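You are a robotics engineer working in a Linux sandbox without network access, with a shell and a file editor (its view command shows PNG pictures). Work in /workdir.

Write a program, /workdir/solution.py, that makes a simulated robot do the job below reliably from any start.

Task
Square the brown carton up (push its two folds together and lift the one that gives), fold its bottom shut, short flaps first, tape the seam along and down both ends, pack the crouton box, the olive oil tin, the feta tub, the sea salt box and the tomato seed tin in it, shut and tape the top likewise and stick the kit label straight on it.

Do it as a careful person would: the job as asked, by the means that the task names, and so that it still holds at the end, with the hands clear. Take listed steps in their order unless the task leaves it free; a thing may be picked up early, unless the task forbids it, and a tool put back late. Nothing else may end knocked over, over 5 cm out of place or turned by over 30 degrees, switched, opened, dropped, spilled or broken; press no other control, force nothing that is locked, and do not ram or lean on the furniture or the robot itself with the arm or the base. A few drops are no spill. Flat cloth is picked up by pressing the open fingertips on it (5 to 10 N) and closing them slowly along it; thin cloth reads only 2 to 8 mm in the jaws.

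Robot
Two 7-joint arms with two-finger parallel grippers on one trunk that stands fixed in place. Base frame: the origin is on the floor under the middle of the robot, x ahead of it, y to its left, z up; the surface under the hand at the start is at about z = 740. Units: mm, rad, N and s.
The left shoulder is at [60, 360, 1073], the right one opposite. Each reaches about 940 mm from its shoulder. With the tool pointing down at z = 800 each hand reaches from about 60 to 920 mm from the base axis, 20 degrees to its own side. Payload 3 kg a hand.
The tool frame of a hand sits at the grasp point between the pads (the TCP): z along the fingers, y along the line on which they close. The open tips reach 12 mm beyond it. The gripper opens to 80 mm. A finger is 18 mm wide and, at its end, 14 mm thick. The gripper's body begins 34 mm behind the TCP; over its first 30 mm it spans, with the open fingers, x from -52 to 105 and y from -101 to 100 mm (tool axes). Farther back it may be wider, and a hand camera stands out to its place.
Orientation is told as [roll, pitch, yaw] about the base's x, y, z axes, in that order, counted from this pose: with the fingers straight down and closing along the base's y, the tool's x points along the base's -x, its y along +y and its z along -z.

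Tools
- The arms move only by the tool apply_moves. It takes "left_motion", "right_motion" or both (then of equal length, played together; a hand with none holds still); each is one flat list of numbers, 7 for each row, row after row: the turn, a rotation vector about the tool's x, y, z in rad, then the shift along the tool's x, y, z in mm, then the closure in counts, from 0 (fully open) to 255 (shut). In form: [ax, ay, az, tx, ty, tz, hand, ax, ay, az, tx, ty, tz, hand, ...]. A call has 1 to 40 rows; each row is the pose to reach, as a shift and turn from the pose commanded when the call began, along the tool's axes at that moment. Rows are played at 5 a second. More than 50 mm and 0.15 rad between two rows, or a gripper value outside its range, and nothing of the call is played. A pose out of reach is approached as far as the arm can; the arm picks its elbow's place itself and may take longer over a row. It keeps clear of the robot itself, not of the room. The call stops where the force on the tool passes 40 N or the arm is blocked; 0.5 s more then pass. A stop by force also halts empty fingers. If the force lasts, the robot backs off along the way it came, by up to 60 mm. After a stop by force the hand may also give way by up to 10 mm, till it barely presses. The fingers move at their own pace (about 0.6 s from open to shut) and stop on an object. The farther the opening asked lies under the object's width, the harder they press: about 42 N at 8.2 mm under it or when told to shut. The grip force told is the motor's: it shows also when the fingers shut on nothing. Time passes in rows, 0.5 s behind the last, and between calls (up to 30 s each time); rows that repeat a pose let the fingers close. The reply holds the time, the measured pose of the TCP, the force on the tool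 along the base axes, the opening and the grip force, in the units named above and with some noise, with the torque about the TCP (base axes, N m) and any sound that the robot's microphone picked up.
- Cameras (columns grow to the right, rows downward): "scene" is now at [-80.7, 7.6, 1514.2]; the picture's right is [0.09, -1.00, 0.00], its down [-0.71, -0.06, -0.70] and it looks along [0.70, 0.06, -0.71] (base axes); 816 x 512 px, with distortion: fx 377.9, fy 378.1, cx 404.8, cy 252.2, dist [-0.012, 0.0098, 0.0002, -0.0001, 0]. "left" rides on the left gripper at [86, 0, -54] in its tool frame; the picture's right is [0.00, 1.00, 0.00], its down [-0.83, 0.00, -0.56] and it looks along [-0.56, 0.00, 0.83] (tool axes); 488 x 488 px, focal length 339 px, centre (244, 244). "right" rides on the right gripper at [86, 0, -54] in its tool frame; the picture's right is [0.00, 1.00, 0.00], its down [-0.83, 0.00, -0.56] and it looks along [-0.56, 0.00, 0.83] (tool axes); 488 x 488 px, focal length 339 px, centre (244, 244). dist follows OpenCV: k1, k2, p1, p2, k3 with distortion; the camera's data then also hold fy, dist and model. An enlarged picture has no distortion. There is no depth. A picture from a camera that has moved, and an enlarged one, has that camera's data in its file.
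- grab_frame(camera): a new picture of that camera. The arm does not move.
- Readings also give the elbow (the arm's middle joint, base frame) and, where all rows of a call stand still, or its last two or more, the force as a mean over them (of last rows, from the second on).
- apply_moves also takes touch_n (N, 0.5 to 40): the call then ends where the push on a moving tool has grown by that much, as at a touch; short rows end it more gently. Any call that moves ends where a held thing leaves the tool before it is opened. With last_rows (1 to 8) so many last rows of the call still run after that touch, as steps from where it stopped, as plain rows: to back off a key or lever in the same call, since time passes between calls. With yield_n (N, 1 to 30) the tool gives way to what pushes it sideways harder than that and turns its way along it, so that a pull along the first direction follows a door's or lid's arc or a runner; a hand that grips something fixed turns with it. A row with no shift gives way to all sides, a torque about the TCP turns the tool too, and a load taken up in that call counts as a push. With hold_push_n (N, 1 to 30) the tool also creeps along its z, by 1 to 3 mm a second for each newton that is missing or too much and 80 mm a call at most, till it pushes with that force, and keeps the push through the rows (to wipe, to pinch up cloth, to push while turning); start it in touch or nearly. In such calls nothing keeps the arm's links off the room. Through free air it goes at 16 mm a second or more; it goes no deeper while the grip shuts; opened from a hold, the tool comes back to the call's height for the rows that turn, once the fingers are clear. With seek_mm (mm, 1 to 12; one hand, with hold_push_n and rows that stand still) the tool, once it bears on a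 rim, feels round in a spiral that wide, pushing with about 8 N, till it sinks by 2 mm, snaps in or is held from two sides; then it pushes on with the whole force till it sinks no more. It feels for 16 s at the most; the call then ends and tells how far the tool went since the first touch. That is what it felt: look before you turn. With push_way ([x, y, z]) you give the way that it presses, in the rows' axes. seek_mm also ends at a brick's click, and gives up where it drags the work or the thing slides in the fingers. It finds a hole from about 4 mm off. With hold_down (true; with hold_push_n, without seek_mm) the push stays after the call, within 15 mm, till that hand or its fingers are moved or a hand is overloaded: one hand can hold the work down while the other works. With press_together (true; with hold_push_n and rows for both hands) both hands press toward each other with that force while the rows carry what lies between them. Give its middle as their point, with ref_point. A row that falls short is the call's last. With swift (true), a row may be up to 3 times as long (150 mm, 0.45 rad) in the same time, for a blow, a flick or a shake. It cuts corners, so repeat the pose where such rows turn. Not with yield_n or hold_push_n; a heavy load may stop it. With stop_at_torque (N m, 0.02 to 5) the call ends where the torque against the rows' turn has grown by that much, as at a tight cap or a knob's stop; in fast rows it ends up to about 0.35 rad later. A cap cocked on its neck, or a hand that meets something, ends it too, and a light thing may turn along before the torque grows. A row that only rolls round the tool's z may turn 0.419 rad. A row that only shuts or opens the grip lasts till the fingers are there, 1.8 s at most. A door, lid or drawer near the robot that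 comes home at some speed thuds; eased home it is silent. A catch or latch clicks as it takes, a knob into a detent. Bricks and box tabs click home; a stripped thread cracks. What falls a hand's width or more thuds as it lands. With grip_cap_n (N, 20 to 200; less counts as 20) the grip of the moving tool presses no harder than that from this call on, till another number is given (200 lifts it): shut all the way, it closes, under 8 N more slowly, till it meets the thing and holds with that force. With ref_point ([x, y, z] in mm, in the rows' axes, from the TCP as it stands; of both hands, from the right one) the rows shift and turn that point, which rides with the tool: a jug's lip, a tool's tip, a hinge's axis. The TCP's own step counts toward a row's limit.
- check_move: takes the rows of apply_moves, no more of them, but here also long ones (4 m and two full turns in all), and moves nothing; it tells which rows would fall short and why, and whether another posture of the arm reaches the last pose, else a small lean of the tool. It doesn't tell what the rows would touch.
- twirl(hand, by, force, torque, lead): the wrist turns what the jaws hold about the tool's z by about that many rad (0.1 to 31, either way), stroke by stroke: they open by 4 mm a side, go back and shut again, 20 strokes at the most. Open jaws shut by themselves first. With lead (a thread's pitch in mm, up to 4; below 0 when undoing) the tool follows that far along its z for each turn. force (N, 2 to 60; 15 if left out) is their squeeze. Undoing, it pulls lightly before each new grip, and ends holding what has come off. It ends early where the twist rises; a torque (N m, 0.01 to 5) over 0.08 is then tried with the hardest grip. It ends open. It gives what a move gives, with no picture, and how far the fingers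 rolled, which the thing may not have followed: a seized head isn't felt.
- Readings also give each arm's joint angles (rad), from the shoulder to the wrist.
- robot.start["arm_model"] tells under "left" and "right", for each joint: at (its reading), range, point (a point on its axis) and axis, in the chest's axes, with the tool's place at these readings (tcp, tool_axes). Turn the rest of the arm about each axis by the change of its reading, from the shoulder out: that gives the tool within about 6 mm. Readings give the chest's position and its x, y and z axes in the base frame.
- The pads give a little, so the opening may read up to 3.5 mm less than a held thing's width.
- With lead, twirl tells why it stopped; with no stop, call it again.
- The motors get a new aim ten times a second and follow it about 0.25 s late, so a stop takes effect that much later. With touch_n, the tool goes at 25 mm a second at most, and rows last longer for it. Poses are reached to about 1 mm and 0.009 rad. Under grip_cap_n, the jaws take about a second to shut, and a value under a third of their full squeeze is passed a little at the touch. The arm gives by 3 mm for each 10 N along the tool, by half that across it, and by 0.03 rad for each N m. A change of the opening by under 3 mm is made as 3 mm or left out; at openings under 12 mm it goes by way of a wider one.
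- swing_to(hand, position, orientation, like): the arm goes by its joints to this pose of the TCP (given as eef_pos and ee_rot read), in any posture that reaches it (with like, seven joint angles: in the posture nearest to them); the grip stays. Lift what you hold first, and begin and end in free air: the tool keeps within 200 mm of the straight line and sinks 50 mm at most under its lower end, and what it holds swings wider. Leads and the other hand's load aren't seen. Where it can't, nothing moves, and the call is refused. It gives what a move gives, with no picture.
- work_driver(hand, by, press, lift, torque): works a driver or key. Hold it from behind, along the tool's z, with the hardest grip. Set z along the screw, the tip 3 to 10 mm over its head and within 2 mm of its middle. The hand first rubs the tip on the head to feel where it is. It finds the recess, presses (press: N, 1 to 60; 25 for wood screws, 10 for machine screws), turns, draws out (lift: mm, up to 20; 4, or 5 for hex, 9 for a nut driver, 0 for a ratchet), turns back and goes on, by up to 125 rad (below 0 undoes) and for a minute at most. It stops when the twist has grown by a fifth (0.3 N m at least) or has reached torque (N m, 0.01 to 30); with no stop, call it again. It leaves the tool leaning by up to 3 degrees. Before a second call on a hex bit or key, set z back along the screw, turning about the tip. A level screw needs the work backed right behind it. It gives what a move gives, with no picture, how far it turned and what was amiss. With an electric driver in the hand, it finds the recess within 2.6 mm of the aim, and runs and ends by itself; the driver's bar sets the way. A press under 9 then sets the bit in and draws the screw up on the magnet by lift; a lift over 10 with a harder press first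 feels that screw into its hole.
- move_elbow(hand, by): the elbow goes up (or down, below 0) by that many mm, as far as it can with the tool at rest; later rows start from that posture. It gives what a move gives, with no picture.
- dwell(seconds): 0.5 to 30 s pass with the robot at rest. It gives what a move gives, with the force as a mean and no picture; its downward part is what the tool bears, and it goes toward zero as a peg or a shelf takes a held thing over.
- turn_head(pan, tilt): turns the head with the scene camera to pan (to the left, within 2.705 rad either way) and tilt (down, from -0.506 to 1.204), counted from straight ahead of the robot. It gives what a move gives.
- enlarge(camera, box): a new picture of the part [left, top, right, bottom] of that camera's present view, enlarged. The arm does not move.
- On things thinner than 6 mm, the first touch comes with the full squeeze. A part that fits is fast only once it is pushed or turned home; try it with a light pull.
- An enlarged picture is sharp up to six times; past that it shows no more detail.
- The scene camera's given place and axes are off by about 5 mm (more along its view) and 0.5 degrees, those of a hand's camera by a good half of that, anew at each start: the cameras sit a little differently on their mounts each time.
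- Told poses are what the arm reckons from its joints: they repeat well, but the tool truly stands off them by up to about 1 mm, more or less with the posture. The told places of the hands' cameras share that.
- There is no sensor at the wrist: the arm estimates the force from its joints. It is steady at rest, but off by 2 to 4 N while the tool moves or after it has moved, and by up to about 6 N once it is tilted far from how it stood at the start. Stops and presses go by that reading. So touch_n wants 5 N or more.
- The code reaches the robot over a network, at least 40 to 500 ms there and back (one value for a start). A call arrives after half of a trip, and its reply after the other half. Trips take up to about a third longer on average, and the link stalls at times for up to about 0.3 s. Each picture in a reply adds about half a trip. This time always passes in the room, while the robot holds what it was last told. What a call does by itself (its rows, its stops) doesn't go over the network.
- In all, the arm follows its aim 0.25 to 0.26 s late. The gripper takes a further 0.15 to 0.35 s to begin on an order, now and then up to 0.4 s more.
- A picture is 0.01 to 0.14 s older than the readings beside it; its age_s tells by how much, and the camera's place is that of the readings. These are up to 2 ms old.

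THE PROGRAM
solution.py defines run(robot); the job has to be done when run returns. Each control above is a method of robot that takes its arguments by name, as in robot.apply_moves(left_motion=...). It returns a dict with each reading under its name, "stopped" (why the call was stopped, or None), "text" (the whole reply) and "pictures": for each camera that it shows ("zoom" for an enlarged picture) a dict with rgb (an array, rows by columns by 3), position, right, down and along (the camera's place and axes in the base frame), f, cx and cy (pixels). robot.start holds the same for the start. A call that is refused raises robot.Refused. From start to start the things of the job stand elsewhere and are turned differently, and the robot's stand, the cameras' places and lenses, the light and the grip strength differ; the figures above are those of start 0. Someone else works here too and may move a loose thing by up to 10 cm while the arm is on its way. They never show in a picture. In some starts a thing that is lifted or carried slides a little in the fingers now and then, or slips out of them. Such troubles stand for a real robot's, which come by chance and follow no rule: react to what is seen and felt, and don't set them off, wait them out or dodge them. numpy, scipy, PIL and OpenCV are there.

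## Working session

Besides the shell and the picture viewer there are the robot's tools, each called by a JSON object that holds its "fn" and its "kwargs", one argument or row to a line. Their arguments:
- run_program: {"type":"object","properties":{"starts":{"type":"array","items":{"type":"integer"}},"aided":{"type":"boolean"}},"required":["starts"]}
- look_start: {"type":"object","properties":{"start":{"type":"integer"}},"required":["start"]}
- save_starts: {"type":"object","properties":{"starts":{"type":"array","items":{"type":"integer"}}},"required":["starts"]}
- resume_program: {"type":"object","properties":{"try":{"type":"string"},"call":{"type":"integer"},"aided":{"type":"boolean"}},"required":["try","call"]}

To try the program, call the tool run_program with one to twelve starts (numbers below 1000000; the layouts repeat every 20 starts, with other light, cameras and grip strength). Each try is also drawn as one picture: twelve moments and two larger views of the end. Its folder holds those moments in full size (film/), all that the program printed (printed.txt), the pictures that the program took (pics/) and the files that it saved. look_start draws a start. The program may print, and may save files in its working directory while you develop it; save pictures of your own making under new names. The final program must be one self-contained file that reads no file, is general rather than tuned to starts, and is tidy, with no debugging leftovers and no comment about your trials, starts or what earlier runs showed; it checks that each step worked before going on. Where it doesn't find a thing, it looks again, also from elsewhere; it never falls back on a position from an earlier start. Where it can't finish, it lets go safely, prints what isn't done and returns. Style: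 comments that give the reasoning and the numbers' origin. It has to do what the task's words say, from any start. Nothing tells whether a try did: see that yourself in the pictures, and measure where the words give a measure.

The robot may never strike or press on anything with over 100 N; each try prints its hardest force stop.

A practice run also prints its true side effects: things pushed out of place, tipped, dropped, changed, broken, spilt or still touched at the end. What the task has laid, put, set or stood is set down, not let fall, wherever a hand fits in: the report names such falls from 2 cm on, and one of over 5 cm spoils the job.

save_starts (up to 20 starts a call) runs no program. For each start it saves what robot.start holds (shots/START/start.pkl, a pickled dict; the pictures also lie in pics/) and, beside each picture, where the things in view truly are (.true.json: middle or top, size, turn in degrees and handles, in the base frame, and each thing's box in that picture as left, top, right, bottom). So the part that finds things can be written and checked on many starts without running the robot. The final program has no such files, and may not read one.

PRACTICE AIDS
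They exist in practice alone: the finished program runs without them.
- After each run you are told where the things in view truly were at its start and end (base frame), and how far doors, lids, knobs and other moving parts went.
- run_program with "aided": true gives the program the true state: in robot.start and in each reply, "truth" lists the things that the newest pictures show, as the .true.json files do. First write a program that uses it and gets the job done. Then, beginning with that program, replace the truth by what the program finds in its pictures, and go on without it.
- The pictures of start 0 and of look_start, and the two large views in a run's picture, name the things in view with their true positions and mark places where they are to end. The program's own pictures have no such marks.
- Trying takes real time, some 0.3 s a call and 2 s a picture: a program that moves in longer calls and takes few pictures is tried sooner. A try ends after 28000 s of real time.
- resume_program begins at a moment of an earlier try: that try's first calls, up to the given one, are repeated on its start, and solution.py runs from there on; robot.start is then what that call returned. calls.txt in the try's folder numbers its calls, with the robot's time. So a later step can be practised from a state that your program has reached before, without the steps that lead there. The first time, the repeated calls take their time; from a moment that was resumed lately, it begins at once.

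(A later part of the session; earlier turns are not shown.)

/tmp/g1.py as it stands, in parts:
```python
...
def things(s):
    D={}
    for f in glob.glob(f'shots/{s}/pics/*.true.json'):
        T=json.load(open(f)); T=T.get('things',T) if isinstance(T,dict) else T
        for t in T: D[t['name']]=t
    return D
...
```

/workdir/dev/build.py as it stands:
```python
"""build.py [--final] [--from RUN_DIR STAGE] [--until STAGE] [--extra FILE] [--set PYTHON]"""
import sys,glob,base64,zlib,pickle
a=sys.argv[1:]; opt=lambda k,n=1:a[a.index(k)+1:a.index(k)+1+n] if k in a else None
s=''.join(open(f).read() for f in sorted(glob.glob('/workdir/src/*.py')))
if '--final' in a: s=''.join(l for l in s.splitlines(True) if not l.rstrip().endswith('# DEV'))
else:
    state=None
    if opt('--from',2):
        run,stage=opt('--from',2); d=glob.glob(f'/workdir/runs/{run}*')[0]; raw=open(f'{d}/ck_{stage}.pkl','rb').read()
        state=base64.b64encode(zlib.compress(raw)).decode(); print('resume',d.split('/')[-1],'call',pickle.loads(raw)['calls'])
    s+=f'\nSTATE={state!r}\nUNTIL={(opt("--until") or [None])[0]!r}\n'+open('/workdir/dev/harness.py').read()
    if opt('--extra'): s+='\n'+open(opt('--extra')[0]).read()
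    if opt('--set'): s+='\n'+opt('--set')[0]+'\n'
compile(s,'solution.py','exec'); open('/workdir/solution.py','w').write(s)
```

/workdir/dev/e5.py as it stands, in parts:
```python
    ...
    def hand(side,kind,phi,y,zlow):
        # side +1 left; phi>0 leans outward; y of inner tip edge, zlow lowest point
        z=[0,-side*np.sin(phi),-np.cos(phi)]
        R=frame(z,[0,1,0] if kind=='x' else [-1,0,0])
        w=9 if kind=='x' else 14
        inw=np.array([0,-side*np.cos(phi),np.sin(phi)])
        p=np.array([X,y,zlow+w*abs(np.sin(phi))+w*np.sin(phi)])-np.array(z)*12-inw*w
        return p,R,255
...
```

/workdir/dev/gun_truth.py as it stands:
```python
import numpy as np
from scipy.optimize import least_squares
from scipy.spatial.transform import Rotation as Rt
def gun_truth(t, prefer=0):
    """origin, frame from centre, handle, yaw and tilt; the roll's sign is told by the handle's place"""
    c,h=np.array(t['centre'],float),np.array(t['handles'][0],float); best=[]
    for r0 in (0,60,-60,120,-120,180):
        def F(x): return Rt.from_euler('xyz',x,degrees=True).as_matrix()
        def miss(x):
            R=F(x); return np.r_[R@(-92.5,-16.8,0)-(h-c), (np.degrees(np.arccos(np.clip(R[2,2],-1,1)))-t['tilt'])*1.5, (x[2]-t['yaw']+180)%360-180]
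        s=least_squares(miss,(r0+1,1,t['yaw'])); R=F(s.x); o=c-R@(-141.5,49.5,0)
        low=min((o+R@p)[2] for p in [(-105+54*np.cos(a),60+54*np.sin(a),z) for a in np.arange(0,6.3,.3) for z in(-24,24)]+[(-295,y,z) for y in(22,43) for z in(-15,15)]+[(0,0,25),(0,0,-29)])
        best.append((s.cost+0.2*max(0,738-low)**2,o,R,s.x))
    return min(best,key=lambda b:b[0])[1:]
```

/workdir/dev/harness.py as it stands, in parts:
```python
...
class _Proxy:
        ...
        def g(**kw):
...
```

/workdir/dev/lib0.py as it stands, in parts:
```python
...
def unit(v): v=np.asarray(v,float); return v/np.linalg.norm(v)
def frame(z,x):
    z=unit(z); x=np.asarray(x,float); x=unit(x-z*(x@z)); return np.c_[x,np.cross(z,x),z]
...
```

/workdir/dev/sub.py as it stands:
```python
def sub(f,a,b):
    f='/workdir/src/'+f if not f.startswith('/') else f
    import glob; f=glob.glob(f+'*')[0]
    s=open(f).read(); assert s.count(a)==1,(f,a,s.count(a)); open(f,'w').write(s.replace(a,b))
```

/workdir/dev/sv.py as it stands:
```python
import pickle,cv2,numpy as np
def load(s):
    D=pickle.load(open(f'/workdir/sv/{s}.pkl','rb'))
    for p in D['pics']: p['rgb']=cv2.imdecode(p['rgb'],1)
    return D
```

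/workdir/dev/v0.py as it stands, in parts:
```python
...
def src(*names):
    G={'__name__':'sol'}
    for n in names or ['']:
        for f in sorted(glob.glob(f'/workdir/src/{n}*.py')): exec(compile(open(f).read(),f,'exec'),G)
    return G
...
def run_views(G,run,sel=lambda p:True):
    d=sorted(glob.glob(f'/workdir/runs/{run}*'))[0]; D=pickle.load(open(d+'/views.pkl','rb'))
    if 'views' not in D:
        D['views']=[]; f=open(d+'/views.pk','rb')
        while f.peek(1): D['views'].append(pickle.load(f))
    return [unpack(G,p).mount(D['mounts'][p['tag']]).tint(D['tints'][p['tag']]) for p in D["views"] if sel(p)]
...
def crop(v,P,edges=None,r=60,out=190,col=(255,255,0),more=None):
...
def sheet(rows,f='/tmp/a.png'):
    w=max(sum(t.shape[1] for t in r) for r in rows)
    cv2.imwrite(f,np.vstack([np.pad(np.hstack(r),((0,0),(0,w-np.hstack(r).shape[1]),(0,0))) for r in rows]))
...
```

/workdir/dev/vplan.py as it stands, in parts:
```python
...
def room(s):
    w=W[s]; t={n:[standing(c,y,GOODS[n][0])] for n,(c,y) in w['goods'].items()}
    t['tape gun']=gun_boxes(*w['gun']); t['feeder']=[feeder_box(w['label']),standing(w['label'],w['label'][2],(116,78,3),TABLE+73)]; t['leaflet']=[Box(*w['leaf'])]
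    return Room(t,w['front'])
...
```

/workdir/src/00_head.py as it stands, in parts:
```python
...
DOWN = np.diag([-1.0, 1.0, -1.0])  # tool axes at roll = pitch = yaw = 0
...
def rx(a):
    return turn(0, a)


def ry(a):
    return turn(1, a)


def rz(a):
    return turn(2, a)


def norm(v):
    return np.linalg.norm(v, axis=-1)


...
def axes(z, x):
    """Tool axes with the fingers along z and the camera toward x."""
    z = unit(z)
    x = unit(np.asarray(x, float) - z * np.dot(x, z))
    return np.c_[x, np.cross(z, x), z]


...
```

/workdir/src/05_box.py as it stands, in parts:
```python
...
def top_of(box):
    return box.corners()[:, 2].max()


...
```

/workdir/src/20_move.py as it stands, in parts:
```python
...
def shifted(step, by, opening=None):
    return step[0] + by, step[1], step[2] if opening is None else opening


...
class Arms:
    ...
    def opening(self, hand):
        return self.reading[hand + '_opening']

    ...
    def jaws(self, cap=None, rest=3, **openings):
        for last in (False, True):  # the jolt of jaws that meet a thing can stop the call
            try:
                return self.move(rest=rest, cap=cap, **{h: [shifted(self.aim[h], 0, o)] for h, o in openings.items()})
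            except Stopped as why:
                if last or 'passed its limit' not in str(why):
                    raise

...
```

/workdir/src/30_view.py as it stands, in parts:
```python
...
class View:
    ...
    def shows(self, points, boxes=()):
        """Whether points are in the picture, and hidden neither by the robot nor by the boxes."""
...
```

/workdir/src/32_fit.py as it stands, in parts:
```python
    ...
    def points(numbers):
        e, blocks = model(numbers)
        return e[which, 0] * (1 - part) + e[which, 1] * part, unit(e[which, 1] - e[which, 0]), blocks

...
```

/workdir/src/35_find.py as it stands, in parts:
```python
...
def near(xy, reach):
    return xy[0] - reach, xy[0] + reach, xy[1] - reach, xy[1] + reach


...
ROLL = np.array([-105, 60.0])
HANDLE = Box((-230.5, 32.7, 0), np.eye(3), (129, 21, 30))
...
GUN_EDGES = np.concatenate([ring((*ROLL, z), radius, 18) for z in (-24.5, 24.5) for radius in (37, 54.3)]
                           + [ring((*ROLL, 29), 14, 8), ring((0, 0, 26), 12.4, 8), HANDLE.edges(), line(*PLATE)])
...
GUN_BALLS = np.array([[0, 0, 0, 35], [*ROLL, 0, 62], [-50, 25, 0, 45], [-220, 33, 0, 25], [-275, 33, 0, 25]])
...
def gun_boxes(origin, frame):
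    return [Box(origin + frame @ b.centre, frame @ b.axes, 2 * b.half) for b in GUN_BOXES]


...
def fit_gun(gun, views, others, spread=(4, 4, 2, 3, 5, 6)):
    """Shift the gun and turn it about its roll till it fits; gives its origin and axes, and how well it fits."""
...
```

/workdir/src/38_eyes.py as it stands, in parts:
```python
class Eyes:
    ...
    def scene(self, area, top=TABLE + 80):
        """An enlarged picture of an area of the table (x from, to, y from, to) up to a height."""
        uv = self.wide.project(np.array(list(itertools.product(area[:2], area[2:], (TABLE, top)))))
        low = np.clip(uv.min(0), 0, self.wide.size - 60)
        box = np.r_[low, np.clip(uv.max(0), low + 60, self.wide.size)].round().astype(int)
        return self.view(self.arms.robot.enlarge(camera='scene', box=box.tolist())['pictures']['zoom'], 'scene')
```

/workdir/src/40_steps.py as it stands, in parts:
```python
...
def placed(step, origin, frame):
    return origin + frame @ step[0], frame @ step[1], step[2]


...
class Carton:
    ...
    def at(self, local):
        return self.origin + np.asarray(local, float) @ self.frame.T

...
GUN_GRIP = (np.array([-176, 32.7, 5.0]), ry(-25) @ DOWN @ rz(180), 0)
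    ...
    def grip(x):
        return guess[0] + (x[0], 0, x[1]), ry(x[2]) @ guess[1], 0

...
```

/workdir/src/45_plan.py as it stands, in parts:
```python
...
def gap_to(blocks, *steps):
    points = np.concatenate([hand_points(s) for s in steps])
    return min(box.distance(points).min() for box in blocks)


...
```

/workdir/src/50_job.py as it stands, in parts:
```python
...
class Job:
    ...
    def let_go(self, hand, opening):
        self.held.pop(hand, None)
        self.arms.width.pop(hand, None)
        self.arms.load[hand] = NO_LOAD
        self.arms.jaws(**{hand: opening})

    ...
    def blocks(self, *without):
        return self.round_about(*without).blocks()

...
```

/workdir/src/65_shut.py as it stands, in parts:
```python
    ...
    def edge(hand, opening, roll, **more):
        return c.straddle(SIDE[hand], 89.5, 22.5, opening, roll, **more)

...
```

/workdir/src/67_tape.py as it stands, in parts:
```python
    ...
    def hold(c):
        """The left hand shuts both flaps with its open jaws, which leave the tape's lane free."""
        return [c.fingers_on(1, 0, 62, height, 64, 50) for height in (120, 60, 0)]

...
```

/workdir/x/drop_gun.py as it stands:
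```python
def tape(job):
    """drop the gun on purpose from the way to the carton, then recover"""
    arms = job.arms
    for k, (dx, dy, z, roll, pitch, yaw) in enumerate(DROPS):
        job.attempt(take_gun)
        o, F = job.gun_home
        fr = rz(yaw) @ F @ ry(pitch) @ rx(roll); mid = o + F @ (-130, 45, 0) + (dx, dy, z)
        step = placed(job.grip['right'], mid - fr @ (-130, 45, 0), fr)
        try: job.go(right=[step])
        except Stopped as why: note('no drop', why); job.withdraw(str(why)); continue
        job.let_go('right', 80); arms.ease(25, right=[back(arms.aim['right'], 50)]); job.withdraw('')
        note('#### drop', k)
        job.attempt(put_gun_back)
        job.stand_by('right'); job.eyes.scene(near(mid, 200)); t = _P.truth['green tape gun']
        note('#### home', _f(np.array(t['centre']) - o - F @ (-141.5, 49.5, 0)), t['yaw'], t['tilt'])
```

```bash
cd /workdir && cat src/45_plan.py src/55_goods.py
```

```text
# ---------------------------------------------------------------------------------------------
# Choosing where to work

ROOM_NEEDED = 14  # between a hand and a thing: twice what the pictures and the arm may be off
WRIST_SKIN = np.array([(48 * cos(a), 48 * sin(a), z) for a in range(0, 360, 20) for z in range(-240, -110, 20)])


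def underside(steps, boxes=()):
    """The lowest points, one for each 8 mm square, of the hands at the steps and of the blocks."""
    p = np.concatenate([np.r_[hand_points(s), s[0] + WRIST_SKIN @ s[1].T] for s in steps] + [skin(b) for b in boxes])
    p = p[p[:, 2].argsort()]
    return p[np.unique((p[:, :2] / 8).round(), axis=0, return_index=True)[1]]


def spread_out(points, places):
    """Points given about the origin, at each of the places (x, y, yaw)."""
    return points @ np.swapaxes(rz(places[:, 2]), 1, 2) + np.c_[places[:, :2], 0 * places[:, 2]][:, None]


def grid_of(xs, ys, yaws):
    return np.array(list(itertools.product(xs, ys, yaws)), float)


def margin(boxes=(), other=None, **paths):
    """The least margin of the arms along their paths, each in its best posture."""
    return min(follow(filled([path], 80, 0.3)[0], hand, boxes, other)[1].max(initial=-1) for hand, path in paths.items())


def erecting_margin(flat, tube):
    """Opening the tube and standing it on end are one long way; on the whole of it a joint may get to its limit."""
    way = erecting(flat, tube)
    return min(margin(**pair(way[:4])), margin(**pair(way[4:])), margin(**pair(way)) + 0.15)


def taping_margin(c):
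    """The margin of the arms in taping. It is least where they cross, as the tape goes down the left end."""
    run = [placed(GUN_GRIP, *c.gun(*way)) for way in TAPE_WAY]
    first, worst, _ = follow(filled([run], 80, 0.3)[0], 'right')
    if worst.max(initial=-1) < 0:
        return -1
    crossing = follow(filled([run[:7]], 80, 0.3)[0], 'right')[2][posture_worth(first, worst).argmax()]
    # The robot keeps its arms some 8 mm further apart than their balls are.
    return min(worst.max(), margin((), all_balls(crossing, 'right', NO_LOAD), left=[c.steadying(70), c.steadying(-8)]) - 0.08)


def packing_margin(c):
    """The margin of the arms in the open carton. At best the wrist clears its flaps by 5 mm."""
    paths = {'left': c.reaching_in(LOWEST, 1) + c.reaching_in(LOWEST, -1)[2:], 'right': c.reaching_in(LOWEST, 0)}
    return min(margin(**paths), 4 * margin(c.outline()[1], **paths))


def turning_margin(start, goal, height):
    return margin(**pair(turn_over(Carton(start[:2], start[2], True), Carton(goal[:2], goal[2], False), height)))


def carton_zone(bottom_up, height):
    """The room for the carton and its flaps and, given their height, for the hands that turn it over."""
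    hands = [] if height is None else [s for gap in (0, 20) for s in (
        wall_grip(Z * height, 0, 0, gap) if bottom_up else wall_grip(Z * (2 * TABLE + 190 - height), 0, 180, gap))]
    return underside(hands, [standing((0, 0), 0, (200, 262, 10)), standing((0, 0), 0, (310, 250, 10), TABLE + 180)])


def grasp(box, turned):
    """Jaws from above across one of the goods, with 7 mm to spare on each side and their tips 17 mm down it."""
    return box.at((0, 0, box.half[2] - 5)), box.axes @ rz(turned) @ DOWN, min(80, 2 * box.half[1] + 14)


def gap_to(blocks, *steps):
    points = np.concatenate([hand_points(s) for s in steps])
    return min(box.distance(points).min() for box in blocks)


def graspable(box, blocks):
    return max(gap_to(blocks, grasp(box, turned)) for turned in (0, 180)) >= 7


class Choice:
    """A place with its cost, the goods that are in the way there, and the room that is needed."""

    def __init__(self, place, cost, hinder, zone):
        self.place, self.cost, self.hinder, self.zone = place, cost, hinder, zone


class Room:
    """What stands on the table, as lists of blocks by name, and the choice of places between it."""

    def __init__(self, things, front):
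        self.things, self.front = things, front

    def without(self, *names):
        return Room({name: boxes for name, boxes in self.things.items() if name not in names}, self.front)

    def blocks(self):
        return [box for boxes in self.things.values() for box in boxes]

    def gap(self, points):
        return min(box.distance(points).min() for box in self.blocks())

    def crowding(self, points, places, need=ROOM_NEEDED):
        """For each thing, by how much it is too near to the points at each of the places."""
        short = {}
        for name, boxes in self.things.items():
            gap = np.full(len(places), float(need))
            for box in boxes:
                low = points[points[:, 2] < box.corners()[:, 2].max() + need]
                if len(low):
                    close = np.flatnonzero(norm(places[:, :2] - box.centre[:2])
                                           < norm(low[:, :2]).max() + norm(box.half) + need)
                    for i in np.array_split(close, len(close) // 100 + 1):
                        gap[i] = np.minimum(gap[i], box.distance(spread_out(low, places[i])).min(1, initial=need))
            short[name] = need - gap
        return short

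    def sweeping(self, size, start, places):
        """Like crowding, for a block that is slid to the places. It may stay as near as it lies now."""
        rim = skin(standing((0, 0), 0, size))
        rim = rim[(oblong(rim[:, :2], 0, size[:2]) > -1) & (rim[:, 2] > TABLE + size[2] - 1)]
        rim[:, 2] = TABLE + 10
        now = self.crowding(rim, start[None], 8)
        along = [self.crowding(rim, start + (places - start) * part, 8) for part in (0.2, 0.4, 0.7, 1)]
        return {name: 6 * np.maximum(0, np.max([a[name] for a in along], 0) - now[name] - 1) for name in now}

    def overhang(self, places, size):
        """The cost of standing with a footprint of this size within 15 mm of the table's edge."""
        depth = size[0] / 2 * np.abs(cos(places[:, 2])) + size[1] / 2 * np.abs(sin(places[:, 2]))
        return 20 * np.maximum(0, self.front + 15 + depth - places[:, 0])

    def choose(self, places, cost, zone, margin_at, *more):
        """The cheapest place. Too little room costs, and so does a margin in the joints under 0.2 rad.

        To set one of the goods aside costs 100, or 200 if it is hard to get at. more: further results of crowding.
        """
        short = self.crowding(zone, places)
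        for name, s in itertools.chain(*(m.items() for m in more)):
            short[name] = np.maximum(short[name], s)
        for name, s in short.items():
            if name in GOODS:
                cost = cost + np.where(s > 3, 200 - 100 * graspable(self.things[name][0], self.without(name).blocks()), 10 * s)
            else:
                cost = cost + 15 * s + 3 * s * s
        best, least = None, np.inf
        for i in np.argsort(cost)[:150]:
            if cost[i] >= least:
                break
            least, best = min((least, best), (cost[i] + np.interp(margin_at(places[i]), (-1, 0, 0.1, 0.2), (3000, 400, 60, 0)), i))
        return Choice(places[best], least, {name for name in short if name in GOODS and short[name][best] > 3},
                      spread_out(zone, places[best:best + 1])[0])

    def for_squaring(self, flat):
        """Where to square the carton, which can be slid there."""
        places = np.r_[[flat], flat * (1, 1, 0) + grid_of(range(-200, 61, 20), range(-120, 221, 20),
                                                          np.unique([-8, 0, 8, round(flat[2])]))]
        way = norm((places - flat) * (1, 1, 2))
        steps = [s for angle in (2, 20, 55, 75, 100, 126) for s in folds((0, 0, 0), angle)] + folds((0, 0, 0), 2, gap=9)
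        choice = self.choose(places, 0.3 * way + 30 * (way > 0) + self.overhang(places, (130, 413)), underside(steps),
                             lambda p: erecting_margin(p, (590, 0, 25)),
                             self.sweeping((275, 413, 13), flat, places))
        choice.zone = np.concatenate([choice.zone] + [skin(flat_block(p)) for p in np.linspace(flat, choice.place, 4)])
        return choice

    def hemming(self, places):
        """Like crowding, for the goods that could not be grasped beside the upright carton."""
        def gap(points):
            return block.distance((points - places[:, None] * (1, 1, 0)) @ rz(places[:, 2])).min(1)

        block, fixed, short = Carton((0, 0), 0, False).block(), self.without(*GOODS).blocks(), {}
        for name in GOODS.keys() & self.things.keys():
            box = self.things[name][0]
            free = [gap(underside([step])) > ROOM_NEEDED for step in (grasp(box, 0), grasp(box, 180)) if gap_to(fixed, step) > 7]
            short[name] = 10.0 * ~np.any(free + [gap(box.centre) > 190], 0)  # further off, it can be drawn out
        return short

    def for_work(self, bottom_up, height=None, landing=None):
        """Where the carton is to be folded and taped. Bottom up, it is also taken from there to its landing."""
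        places, c = grid_of(range(490, 691, 20), range(-160, 121, 20), range(10, 36, 5)), Carton((0, 0), 0, bottom_up)
        # By the time that the top is shut the goods are inside, and for the tape the gun is in the hand.
        guns = [c.gun(*way) for way in TAPE_WAY]
        more = [self.without(*GOODS).crowding(underside(c.folding(1) + c.folding(-1) + [c.push(1, 0, 30)]), places),
                self.without('tape gun', *GOODS).crowding(
                    underside([placed(GUN_GRIP, *g) for g in guns], [b for g in guns for b in gun_boxes(*g)]), places),
                {} if bottom_up else self.hemming(places)]

        def margin_at(p):
            there = Carton(p[:2], p[2], bottom_up)
            return min(taping_margin(there), margin(**{h: there.folding(SIDE[h]) for h in HANDS}),
                       turning_margin(p, landing, height) if bottom_up else packing_margin(there))

        # The arms have most freedom with the carton about here.
        cost = norm((places - (595, -10, 22)) * (0.25, 0.2, 1.5)) + self.overhang(places, (2 * FLANK, 2 * END))
        choice = self.choose(places, cost, carton_zone(bottom_up, height), margin_at, *more)
        if not bottom_up:  # what is set aside must leave room for the hand beside the carton
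            choice.zone = skin(standing(choice.place, choice.place[2], (2 * FLANK + 140, 2 * END + 140, 1)))
        return choice

    def for_turning(self, start=None):
        """The height of the grip; the places from and to which the carton is turned over, and where it is then packed."""
        packing, options = self.for_work(False), []
        room = self.without(*packing.hinder)
        places = np.r_[[packing.place], grid_of(range(410, 691, 20), range(-160, 161, 20), range(-10, 36, 5))]
        way = norm((places - packing.place) * (1, 1, 2))
        cost = 0.2 * way + 40 * (way > 0) + self.overhang(places, (2 * FLANK, 2 * END))
        carrying = room.sweeping((2 * FLANK, 2 * END, 100), packing.place, places)
        for height in (850, 865, 880):
            landing = room.choose(places, cost, carton_zone(False, height),
                                  lambda p: turning_margin(p if start is None else start, p, height), carrying)
            left = room.without(*landing.hinder)
            before = (left.for_work(True, height, landing.place) if start is None
                      else left.choose(start[None], np.zeros(1), carton_zone(True, height), lambda p: 1))
            options.append((height, before, landing, packing))
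        return min(options, key=lambda o: o[1].cost + o[2].cost)

    def for_tube(self, flat, goal):
        """Where to stand the tube on end, before it is squared and carried to its goal."""
        places = goal * (1, 1, 0) + grid_of(range(-80, 81, 20), range(-100, 101, 20), range(20, 51, 10))
        zone = underside([s for steps in tube_release((0, 0), 0) for s in steps],
                         [standing((0, 0), -44, (200, 300, 10)), standing((0, 0), -64, (130, 385, 10))])
        cost = norm((places - np.r_[goal[:2], 45]) * (0.2, 0.2, 1)) + self.overhang(places - (0, 0, 44), (200, 300))
        return self.choose(places, cost, zone, lambda p: erecting_margin(flat, p))

    def for_good(self, box, hand, clutter, zones=(), sliding=False):
        """One of the goods at a place where the hand can grasp it, clear of the clutter and of the zones."""
        start = np.r_[box.centre[:2], box.yaw()]
        if sliding:
            places = start + grid_of(range(-120, 121, 15), range(-120, 121, 15), [0])
        else:
            places = grid_of(np.arange(self.front + 60, 850, 25), SIDE[hand] * np.arange(-100, 580, 25),
                             start[2] + np.arange(-60, 91, 30))
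        own = standing((0, 0), 0, 2 * box.half)
        short = [self.crowding(underside([grasp(own, turned)], [own]), places) for turned in (0, 180)]
        cost = 50 * np.minimum(*[sum(s.values()) for s in short]) + norm((places - start) * (1, 1, 0.3))
        if sliding:
            cost += 20 * sum(self.sweeping(2 * box.half, start, places).values())
        rim = spread_out(own.corners()[::2], places)
        rim = np.concatenate([rim, (rim + rim[:, [1, 3, 0, 2]]) / 2], 1)[..., :2]
        taken = np.concatenate([clutter, *zones])
        cost += 100 * np.maximum(0, 35 - cKDTree(taken[taken[:, 2] < TABLE + 60][:, :2]).query(rim)[0].min(1))
        # The clutter may be tall enough to meet the hand, which reaches well from 300 to 700 mm from its shoulder.
        cost += 4 * np.maximum(0, 130 - cKDTree(clutter[:, :2]).query(places[:, :2])[0])
        cost += 10 * np.maximum(0, np.abs(norm(places[:, :2] - (MIRROR[hand] @ SHOULDER)[:2]) - 500) - 200)
        best = places[(cost + self.overhang(places, 2 * box.half + 30)).argmin()]
        return standing(best, best[2], 2 * box.half)


# ---------------------------------------------------------------------------------------------
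# Handling the goods

GENTLE = 20  # the lightest grip there is; the goods are light cartons and tubs


def drag(arms, force, **paths):
    """Press on a thing with the fingertips and draw it along: they hold better than the table does."""
    arms.move(25, **{h: [shifted(p[0], 14 * Z)] for h, p in paths.items()})
    arms.move(CREEP, **{h: [shifted(p[0], 4 * Z)] for h, p in paths.items()})
    if arms.press(force, 16, **{h: -Z for h in paths}):
        arms.move(**{h: [shifted(s, arms.aim[h][0] - p[0][0]) for s in p] for h, p in paths.items()})
    arms.nudge(**{h: 12 * Z for h in paths})
    arms.nudge(FAST, **{h: 90 * Z for h in paths})


def hand_for(box):
    return 'left' if box.centre[1] > -60 else 'right'


def easiest(hand, options, blocks):
    """Of several paths, the one with most room for the hand and most freedom for the arm."""
    def worth(path):
        freedom = margin(blocks, **{hand: [shifted(path[0], 70 * Z)] + path})
        return min(gap_to(blocks, *path), 14) + np.interp(freedom, (-1, 0, 0.4), (-150, 0, 10))

    return max(options, key=worth)


def draw_out(job, name):
    """Slide one of the goods to where the hand has room to grasp it. If it is hemmed in, a neighbour goes first."""
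    def slid(*without):
        """Where it would go without these things, and whether it could be grasped there."""
        goal = job.round_about(name, *without).for_good(box, hand, job.clutter, sliding=True)
        return goal, graspable(goal, job.blocks(name, *without))

    box, hand = job.seen[name], hand_for(job.seen[name])
    goal, helps = slid()
    if not helps:
        for other in sorted(GOODS.keys() & job.room.things.keys() - {name}, key=lambda n: norm(job.seen[n].centre - box.centre)):
            if graspable(job.seen[other], job.blocks(other)) and slid(other)[1]:
                return job.attempt(set_aside, other, skin(standing(box.centre, 0, (260, 260, 1))))
    by = goal.centre - box.centre
    presses = [(box.at((0, 0, box.half[2] + 12)), rz(yaw) @ ry(lean) @ DOWN, 12)
               for lean in (0, -12) for yaw in range(-180, 180, 15)]
    path = easiest(hand, [[p, shifted(p, by)] for p in presses], job.blocks(name))
    job.go(**{hand: [shifted(path[0], 70 * Z)] + path})
    if job.look(name, [hand]) < 12:
        box = job.seen[name]
        drag(job.arms, 6, **{hand: [shifted(p, box.at((0, 0, box.half[2] + 12)) - path[0][0]) for p in path]})
        job.put(name, Box(box.centre + by, box.axes, 2 * box.half))


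def tipping(box, step):
    """A grasp that leans one way, and the steps that tip the block the other way, well past its balance."""
    edge = box.centre - box.half[2] * Z - box.half[0] * step[1][:, 0]
    step = step[0], step[1] @ ry(-22), step[2]
    return [step] + [placed(shifted(step, -edge, 0), edge, rotmat(np.radians(a) * step[1][:, 1])) for a in range(11, 56, 11)]


def pick(job, name):
    """Take one of the goods from the table; tells with which hand. The grip is its block in the tool's axes."""
    arms = job.arms
    for hand, held in job.held.items():
        if held == name:
            return hand
    for _ in range(8):
        if name not in job.room.things:
            job.find_again(name)
        hand = hand_for(job.seen[name])

        def grasps():
            """What has fallen on its side or end is laid flat, unless it fits into the carton as it is."""
            box = job.seen[name]
            return [tipping(box, step) if box.half[2] > box.half[0] else [step] for step in (grasp(box, 0), grasp(box, 180))]

        path = easiest(hand, grasps(), job.blocks(name))
        if gap_to(job.blocks(name), path[0]) < 7:
            draw_out(job, name)
            continue
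        job.go(**{hand: [shifted(path[0], 70 * Z)] + path})
        arms.jaws(rest=0, cap=200, **{hand: path[0][2]})
        if job.look(name, [hand]) > 25:
            continue
        box, (step, *tips) = job.seen[name], min(grasps(), key=lambda g: distance(g[0], path[0])[1])
        if gap_to(job.blocks(name), step) < 4:
            continue
        arms.move(25, **{hand: [shifted(step, 45 * Z), shifted(step, 24 * Z)]})
        if not arms.move(touch=10, **{hand: [step]}):
            arms.jaws(cap=GENTLE, **{hand: 0})
            if tips:
                arms.move(6, **{hand: tips})
                job.remove(name)
            elif abs(arms.opening(hand) + 1.5 - 2 * box.half[1]) < 5:
                p, r = arms.pose(hand)
                job.hold(hand, name, Box((box.centre - p) @ r * (1, 0, 1), r.T @ box.axes, 2 * box.half),
                         [(0, 0, 14, norm(box.half))])
                arms.move(**{hand: [shifted(step, 20 * Z, 0)]})
                arms.lift(TABLE + 170, hand)
                return hand
            arms.jaws(**{hand: step[2]})
        arms.nudge(25, **{hand: 70 * Z})
    raise Unfinished(f'cannot pick up the {name}')


def set_aside(job, name, *avoid):
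    """Put one of the goods down where it is out of the way of the work, and of further points to avoid."""
    arms = job.arms
    hand = pick(job, name)
    box = job.round_about().for_good(job.seen[name], hand, job.clutter, [*job.zones, *avoid])
    step = easiest(hand, [[grasp(box, turned)] for turned in (0, 180)], job.blocks())[0]
    job.go(**{hand: [shifted(step, 70 * Z, 0), step]})
    arms.move(25, **{hand: [shifted(step, 15 * Z, 0)]})
    arms.move(CREEP, touch=8, **{hand: [shifted(step, 0, 0)]})
    job.let_go(hand, step[2])
    arms.nudge(25, **{hand: 70 * Z})
    job.put(name, box)


def clear_for(job, *choices):
    job.zones = [choice.zone for choice in choices]
    for name in GOODS:
        if any(name in choice.hinder for choice in choices):
            job.attempt(set_aside, name)
```

```bash
cd /workdir && ./py - <<'E'
from sub import sub
sub('67_',"""    gun, quality = fit_gun(job.seen['tape gun'], [job.eyes.hand(hand)], job.blocks('tape gun'))
""","""    views = [job.eyes.hand(hand), job.eyes.scene(near(job.room.things['tape gun'][0].centre, 210))]
    gun, quality = fit_gun(job.seen['tape gun'], views, job.blocks('tape gun'))
""")
sub('67_',"""def grasp_gun(job, hand, grip, opening):
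    \"\"\"Take the gun by its handle with a grip that is told in its axes; tells whether it is in the hand.\"\"\"
    def step():
        return shifted(placed(grip, *job.seen['tape gun']), 0, opening + 20)

    arms = job.arms
""","""def round_gun(grip, gun):
    \"\"\"The open hand at a grip. A grip is told in the gun's axes, with the gun's width there as its opening.\"\"\"
    return shifted(placed(grip, *gun), 0, grip[2] + 24)


def grasp_gun(job, hand, grip):
    \"\"\"Tells whether the gun is in the hand.\"\"\"
    def step():
        return round_gun(grip, job.seen['tape gun'])

    arms = job.arms
""")
sub('67_',"""        if abs(arms.opening(hand) - opening) < 4:""","""        if abs(arms.opening(hand) - grip[2]) < 5:""")
sub('67_',"""            job.hold(hand, 'tape gun', grip, np.c_[(GUN_BALLS[:, :3] - grip[0]) @ grip[1], GUN_BALLS[:, 3]])""",
"""            balls = np.c_[(GUN_BALLS[:, :3] - grip[0]) @ grip[1], GUN_BALLS[:, 3]]
            job.hold(hand, 'tape gun', shifted(grip, 0, 0), balls)""")
sub('67_',"""        arms.jaws(**{hand: opening + 20})""","""        arms.jaws(**{hand: step()[2]})""")
sub('67_',"""    step, blocks = shifted(placed(grip, *job.seen['tape gun']), 0, 50), job.blocks('tape gun')""",
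"""    step, blocks = round_gun(grip, job.seen['tape gun']), job.blocks('tape gun')""")
sub('67_',"""    upright = rx(-90 * lies)
    grips = [(HANDLE.at((x, 0, 0)) + 3 * upright[:, 2], upright @ ry(lean) @ DOWN @ rz(turned), 0)
             for x in (36, 10) for lean in (0, -25, 25) for turned in (0, 180)]  # the plate reaches to 52
    own = gun_boxes(np.zeros(3), np.eye(3))
    grips = [g for g in grips if gap_to(own, shifted(g, 0, 50)) > 3]
""","""    grips = fallen_grips(frame, lies)
""")
sub('67_',"""def carry_gun(job):""","""def fallen_grips(frame, lies):
    \"\"\"Grips on a gun that lies rolled by so many quarters: on its handle, and across its roll if that stands on edge.\"\"\"
    upright = rx(-90 * lies)
    grips = [(HANDLE.at((x, 0, 0)) + 3 * upright[:, 2], upright @ ry(lean) @ DOWN @ rz(turned), 32 if lies % 2 else 22)
             for x in (36, 10) for lean in (0, -25, 25) for turned in (0, 180)]  # the plate reaches to 52
    if lies % 2:
        ups = [rz(lean) @ unit(frame[2] * (1, 1, 0)) for lean in (0, -20, 20, -40, 40)]
        grips += [((*ROLL, -2) + 30 * up, axes(-up, np.cross(Z, up)) @ rz(turned), 52) for up in ups for turned in (0, 180)]
    unmoved = np.zeros(3), np.eye(3)
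    return [grip for grip in grips if gap_to(gun_boxes(*unmoved), round_gun(grip, unmoved)) > 3]


def carry_gun(job):""")
sub('67_',"""        step = shifted(placed(grip, origin, frame), 0, 70)""","""        step = shifted(placed(grip, origin, frame), 0, 80)""")
sub('67_',"""    if grasp_gun(job, hand, grip, 30 if lies % 2 else 22):""","""    if grasp_gun(job, hand, grip):""")
sub('67_',"""        job.let_go(hand, 70)""","""        job.let_go(hand, 80)""")
sub('67_',"""    top = np.r_[middle[:2], points[norm((points - middle)[:, :2]) < 20, 2].max() + 12]""",
"""    top = np.r_[middle[:2], max(top_of(box) for box in boxes[:5]) + 12]""")
sub('67_',"grasp_gun(job, 'right', GUN_GRIP, 22)","grasp_gun(job, 'right', GUN_GRIP)")
sub('40_',"ry(-25) @ DOWN @ rz(180), 0)","ry(-25) @ DOWN @ rz(180), 22)")
E
sed -n '/^def find_gun_grip/,/^$/p;/^def gun_at/,/^$/p' src/40_steps.py; sed -n 280,319p src/40_steps.py
cat > /tmp/t1.py <<'E'
from v0 import *
G=src(); globals().update(G)
for roll,pitch in ((-90,-34),(-90,-21),(-90,49),(90,-7),(180,-4),(0,0)):
    fr=ry(pitch)@rx(roll); lies=int(round(roll/90))%4
    print(roll,pitch,[(g[2],(fr@g[1][:,2]).round(1).tolist(),int(np.sign((fr@g[1])[0,0]))) for g in fallen_grips(fr,lies)])
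E
./py /tmp/t1.py
```

```text
def gun_at(pose, grip):
    """The gun's origin and axes, from the pose of the hand and its grip."""
    frame = pose[1] @ grip[1].T
    return pose[0] - frame @ grip[0], frame

def find_gun_grip(views, pose, guess):
    """How the hand holds the gun, or None. The handle can slide and tip in the jaws."""
    def grip(x):
        return guess[0] + (x[0], 0, x[1]), ry(x[2]) @ guess[1], 0

                        180 * u, gap) for u in np.linspace(0, 1, 13)[1:]]
    return steps + [wall_grip(np.r_[goal.xy, 2 * TABLE + 190 - height], goal.yaw, 180, gap)]


# The jaws take the handle at its front end, near the gun's centre of weight. They lean 25 degrees
# toward the roller, which keeps the wrist within its range all the way round the carton.
GUN_GRIP = (np.array([-176, 32.7, 5.0]), ry(-25) @ DOWN @ rz(180), 22)


def gun_at(pose, grip):
    """The gun's origin and axes, from the pose of the hand and its grip."""
    frame = pose[1] @ grip[1].T
    return pose[0] - frame @ grip[0], frame


def find_gun_grip(views, pose, guess):
    """How the hand holds the gun, or None. The handle can slide and tip in the jaws."""
    def grip(x):
        return guess[0] + (x[0], 0, x[1]), ry(x[2]) @ guess[1], 0

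    def model(x):
        origin, frame = gun_at(pose, grip(x))
        return origin + edges @ frame.T, gun_boxes(origin, frame)[:4]

    edges = np.concatenate([GUN_TOP, ring((*ROLL, -24.5), 54.3, 20), ring((0, 0, -24.5), 12.4, 8)])
    fits = [fit(model, (0, 0, 0), spread, views, (), 3) for spread in ((1.5, 1.5, 1), (5, 4, 4), (9, 6, 7))]
    x, quality = max(fits, key=lambda f: f[1])
    note('gun grip', _f(x, 1), 'q%.2f' % quality)  # DEV
    return grip(x) if quality > 0.42 else None


# The roller's way (y, height, the gun's angle): up the right end, along the seam, down the left end.
TAPE_WAY = [(-175, -50, 5), (-136, -50, 5), (-136, 12, 5), (0, 12, 5), (112, 12, 5), (112, 12, -58), (136, 12, -58),
            (136, -62, -58), (136, -62, -35), (175, -30, -35)]


def label_grip(label, opening):
    """The label's first 28.5 mm stand out over the feeder's bar and tip up into the slanting jaws."""
    r = axes((cos(50), 0, -sin(50)), Y)
    return placed((np.array([-28.5, 0, 0]) - 25 * r[:, 2], r, opening), np.r_[label[:2], LABEL_LEVEL], rz(label[2]))
-90 -34 [(32, [0.6, 0.0, -0.8], -1), (32, [0.6, 0.0, -0.8], 1), (32, [0.9, 0.0, -0.5], 1), (32, [0.6, 0.0, -0.8], -1), (32, [0.6, 0.0, -0.8], 1), (32, [0.9, 0.0, -0.5], -1), (32, [0.9, 0.0, -0.5], 1), (32, [0.2, 0.0, -1.0], -1), (52, [0.6, 0.0, -0.8], 1), (52, [0.6, 0.0, -0.8], -1)]
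-90 -21 [(32, [0.4, 0.0, -0.9], -1), (32, [0.4, 0.0, -0.9], 1), (32, [0.7, 0.0, -0.7], 1), (32, [0.4, 0.0, -0.9], -1), (32, [0.4, 0.0, -0.9], 1), (32, [0.7, 0.0, -0.7], -1), (32, [0.7, 0.0, -0.7], 1), (32, [-0.1, 0.0, -1.0], -1), (52, [0.3, 0.0, -0.9], -1), (52, [0.6, 0.0, -0.8], 1)]
-90 49 [(32, [-0.8, 0.0, -0.7], -1), (32, [-0.8, 0.0, -0.7], 1), (32, [-0.4, 0.0, -0.9], 1), (32, [-0.8, 0.0, -0.7], -1), (32, [-0.8, 0.0, -0.7], 1), (32, [-0.4, 0.0, -0.9], -1), (32, [-0.4, 0.0, -0.9], 1), (32, [-1.0, 0.0, -0.3], -1), (52, [-0.6, 0.0, -0.8], 1), (52, [-0.6, 0.0, -0.8], -1)]
90 -7 [(32, [0.5, 0.0, -0.8], 1), (32, [0.1, 0.0, -1.0], -1), (32, [0.5, 0.0, -0.8], -1), (32, [0.5, 0.0, -0.8], 1), (52, [0.0, -0.0, -1.0], -1), (52, [0.0, -0.0, -1.0], 1), (52, [-0.3, -0.0, -0.9], -1), (52, [-0.3, -0.0, -0.9], 1), (52, [0.3, -0.0, -0.9], -1), (52, [0.3, -0.0, -0.9], 1), (52, [-0.6, -0.0, -0.8], -1), (52, [-0.6, -0.0, -0.8], 1), (52, [0.6, -0.0, -0.8], -1), (52, [0.6, -0.0, -0.8], 1)]
180 -4 [(22, [0.1, 0.0, -1.0], -1), (22, [0.1, 0.0, -1.0], 1), (22, [0.5, 0.0, -0.9], 1), (22, [0.1, 0.0, -1.0], -1), (22, [0.1, 0.0, -1.0], 1), (22, [0.5, 0.0, -0.9], -1), (22, [0.5, 0.0, -0.9], 1)]
0 0 [(22, [0.0, 0.0, -1.0], -1), (22, [0.0, 0.0, -1.0], 1), (22, [0.4, 0.0, -0.9], 1), (22, [0.0, 0.0, -1.0], -1), (22, [0.0, 0.0, -1.0], 1), (22, [0.4, 0.0, -0.9], -1), (22, [0.4, 0.0, -0.9], 1)]
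```

```bash
cd /workdir && ./py dev/build.py --from 084_start53 tape_bottom --until turn_upright --extra x/drop_gun.py --set "QUIET=False; DROPS=[(60,0,200,-40,70,0),(80,0,120,100,0,20),(100,-40,110,170,0,0),(100,30,200,120,30,60)]"
```

```text
resume 084_start53 call 153
```

{"fn": "resume_program", "kwargs": {
  "try": "084_start53",
  "call": 153,
  "aided": true
}}

```text
start 53: the program ran to its end; ended at 539 s after 142 calls; force stops 0; side effects: none; picture: runs/092_start53/film.png
truly, at the start (base frame, mm): brown carton middle [469.0, 5.0, 742.0], turned -90.0 degrees; crouton box middle [374.0, 187.0, 760.0], turned 36.0 degrees; brown carton inside top [424.0, 5.0, 828.0], turned -90.0 degrees; olive oil tin middle [361.0, 344.0, 756.0], turned -58.0 degrees; feta tub middle [463.0, 369.0, 758.0], turned -172.0 degrees; sea salt box middle [513.0, 194.0, 756.0], turned 99.0 degrees; tomato seed tin middle [400.0, -553.0, 751.0], turned 172.0 degrees; kit label middle [604.0, 250.0, 815.0], turned -90.0 degrees; label feeder middle [630.0, 250.0, 777.0], turned -90.0 degrees; brown carton back top flap middle [563.0, -165.0, 752.0], turned to 0.0 degrees (shut 90.0, open 0.0); brown carton back wall middle [469.0, -165.0, 752.0], turned to 178.0 degrees (shut 90.0, open 0.0); brown carton left wall middle [469.0, 40.0, 749.0], turned to 2.0 degrees (shut 90.0, open 0.0); brown carton left top flap middle [559.0, 40.0, 749.0], turned to 0.0 degrees (shut 90.0, open 0.0); brown carton back bottom flap middle [375.0, -165.0, 752.0], turned to 0.0 degrees (shut 90.0, open 0.0); brown carton front top flap middle [563.0, 5.0, 742.0], turned to 0.0 degrees (shut 90.0, open 0.0); brown carton left bottom flap middle [379.0, 40.0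, 749.0], turned to 0.0 degrees (shut 90.0, open 0.0)
truly, at the end (base frame, mm): brown carton middle [472.0, -59.0, 876.0], turned -61.0 degrees; crouton box middle [574.0, 387.0, 760.0], turned 66.0 degrees; olive oil tin middle [361.0, 344.0, 756.0], turned -58.0 degrees; feta tub middle [463.0, 369.0, 758.0], turned -172.0 degrees; sea salt box middle [513.0, 194.0, 756.0], turned 99.0 degrees; tomato seed tin middle [400.0, -553.0, 751.0], turned 172.0 degrees; kit label middle [604.0, 250.0, 815.0], turned -90.0 degrees; brown carton left wall middle [488.0, 90.0, 876.0], turned to 90.2 degrees (shut 90.0, open 0.0); brown carton front bottom flap middle [501.0, -42.0, 954.0], turned to 51.3 degrees (shut 90.0, open 0.0); brown carton left bottom flap middle [509.0, 53.0, 925.0], turned to 87.2 degrees (shut 90.0, open 0.0); brown carton right bottom flap middle [586.0, -84.0, 925.0], turned to 87.6 degrees (shut 90.0, open 0.0); brown carton left top flap middle [488.0, 90.0, 787.0], turned to 0.0 degrees (shut 90.0, open 0.0); brown carton front top flap middle [472.0, -59.0, 783.0], turned to -0.6 degrees (shut 90.0, open 0.0); brown carton right wall middle [608.0, -122.0, 876.0], turned to 90.2 degrees (shut 90.0, open 0.0); brown carton back bottom flap middle [596.0, 12.0, 957.0], turned to 46.4 degrees (shut 90.0, open 0.0); brown carton back wall middle [623.0, 27.0, 876.0], turned to 89.8 degrees (shut 90.0, open 0.0)
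truly, parts that move: brown carton back top flap turns from 90 (shut) to 0 (open) degrees: 0 at the start, 0 to 0 on the way, 0 at the end; brown carton back wall turns from 90 (shut) to 0 (open) degrees: 178 at the start, 89.8 to 178 on the way, 89.8 at the end; brown carton left wall turns from 90 (shut) to 0 (open) degrees: 2 at the start, 2 to 90.2 on the way, 90.2 at the end; brown carton left top flap turns from 90 (shut) to 0 (open) degrees: 0 at the start, 0 to 0 on the way, 0 at the end; brown carton back bottom flap turns from 90 (shut) to 0 (open) degrees: 0 at the start, 0 to 46.4 on the way, 46.4 at the end; brown carton front top flap turns from 90 (shut) to 0 (open) degrees: 0 at the start, -0.6 to 0 on the way, -0.6 at the end; brown carton left bottom flap turns from 90 (shut) to 0 (open) degrees: 0 at the start, 0 to 87.2 on the way, 87.2 at the end; brown carton right bottom flap turns from 90 (shut) to 0 (open) degrees: 87.6 at the start, 87.6 to 87.6 on the way, 87.6 at the end
gun 498 -405 769 0 0 2 true [498.0, -406.0, 769.0] 2.0 0
#### drop 0
gun 517 -258 766 179 -4 -42 true [515.0, -260.0, 767.0] -42.0 176
carry gun 2 [] None
carry gun 2 [] None
drag gun 537 -290 810 28 -106 0
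refit gun q0.53
gun 546 -361 767 -176 -4 -42 true [545.0, -363.0, 769.0] -42.0 180
carry gun 2 [18, 18, 17, 18] ('440 -395 -38', set(), 'right')
refit gun q0.48
gun 545 -360 766 -176 -4 -42 true [545.0, -363.0, 769.0] -42.0 180
carry gun 2 [18, 18, 17, 18] ('440 -395 -38', set(), 'right')
refit gun q0.46
gun 549 -362 764 -178 -4 -42 true [545.0, -363.0, 769.0] -42.0 180
carry gun 2 [18, 18, 17, 18] ('440 -395 -38', set(), 'right')
refit gun q0.49
FAILED in tape_bottom call 294 Unfinished('cannot find the tape gun') ['attempt:1801', 'tape:2879', 'attempt:1801', 'put_gun_back:2398', 'take_gun:2388', 'carry_gun:2349', 'grasp_gun:2277', 'gun_is_there:2261', 'find_again:1851', 'search:1844']
calls 295 refused 0 t 525.9 wall 232
```

```bash
cd /workdir && cat > /tmp/t1.py <<'E'
from v0 import *
from gun_truth import gun_truth
G=src(); globals().update(G)
V=run_views(G,'092_start53',lambda p:p["call"]>215)
T=gun_truth(V[-1].info['truth']['green tape gun']); print(T[2].round(1),T[0].round(1))
E=T[0]+GUN_EDGES@T[1].T; P=T[0]+T[1]@(-140,45,0)
VV=[v for v in V if v.shows(P[None])[0]]
print([(i,v.camera,v.info['call']) for i,v in enumerate(VV)])
pickle.dump(T,open('/tmp/T.pkl','wb'))
def vis(v):
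    out=[]
    B=gun_boxes(*T[:2])
    for e in E:
        p=np.linspace(e[0],e[1],9); s=v.shows(p,B)
        out+=[(p[i],p[i+1]) for i in range(8) if s[i] and s[i+1]]
    return np.array(out)
sel=[VV[i] for i in (0,3,-4)]
sheet([[crop(v,P,vis(v),175,460) for v in sel],[crop(v,P,None,175,460) for v in sel]])
E
./py /tmp/t1.py
```

```text
[-180.1   -0.3  -41.6] [ 683.6 -420.   769.7]
[(0, 'scene', 223), (1, 'scene', 224), (2, 'right', 226), (3, 'right', 230), (4, 'scene', 239), (5, 'scene', 240), (6, 'right', 242), (7, 'right', 246), (8, 'scene', 247), (9, 'scene', 255), (10, 'scene', 256), (11, 'right', 258), (12, 'right', 264), (13, 'right', 270), (14, 'right', 278), (15, 'right', 286)]
```

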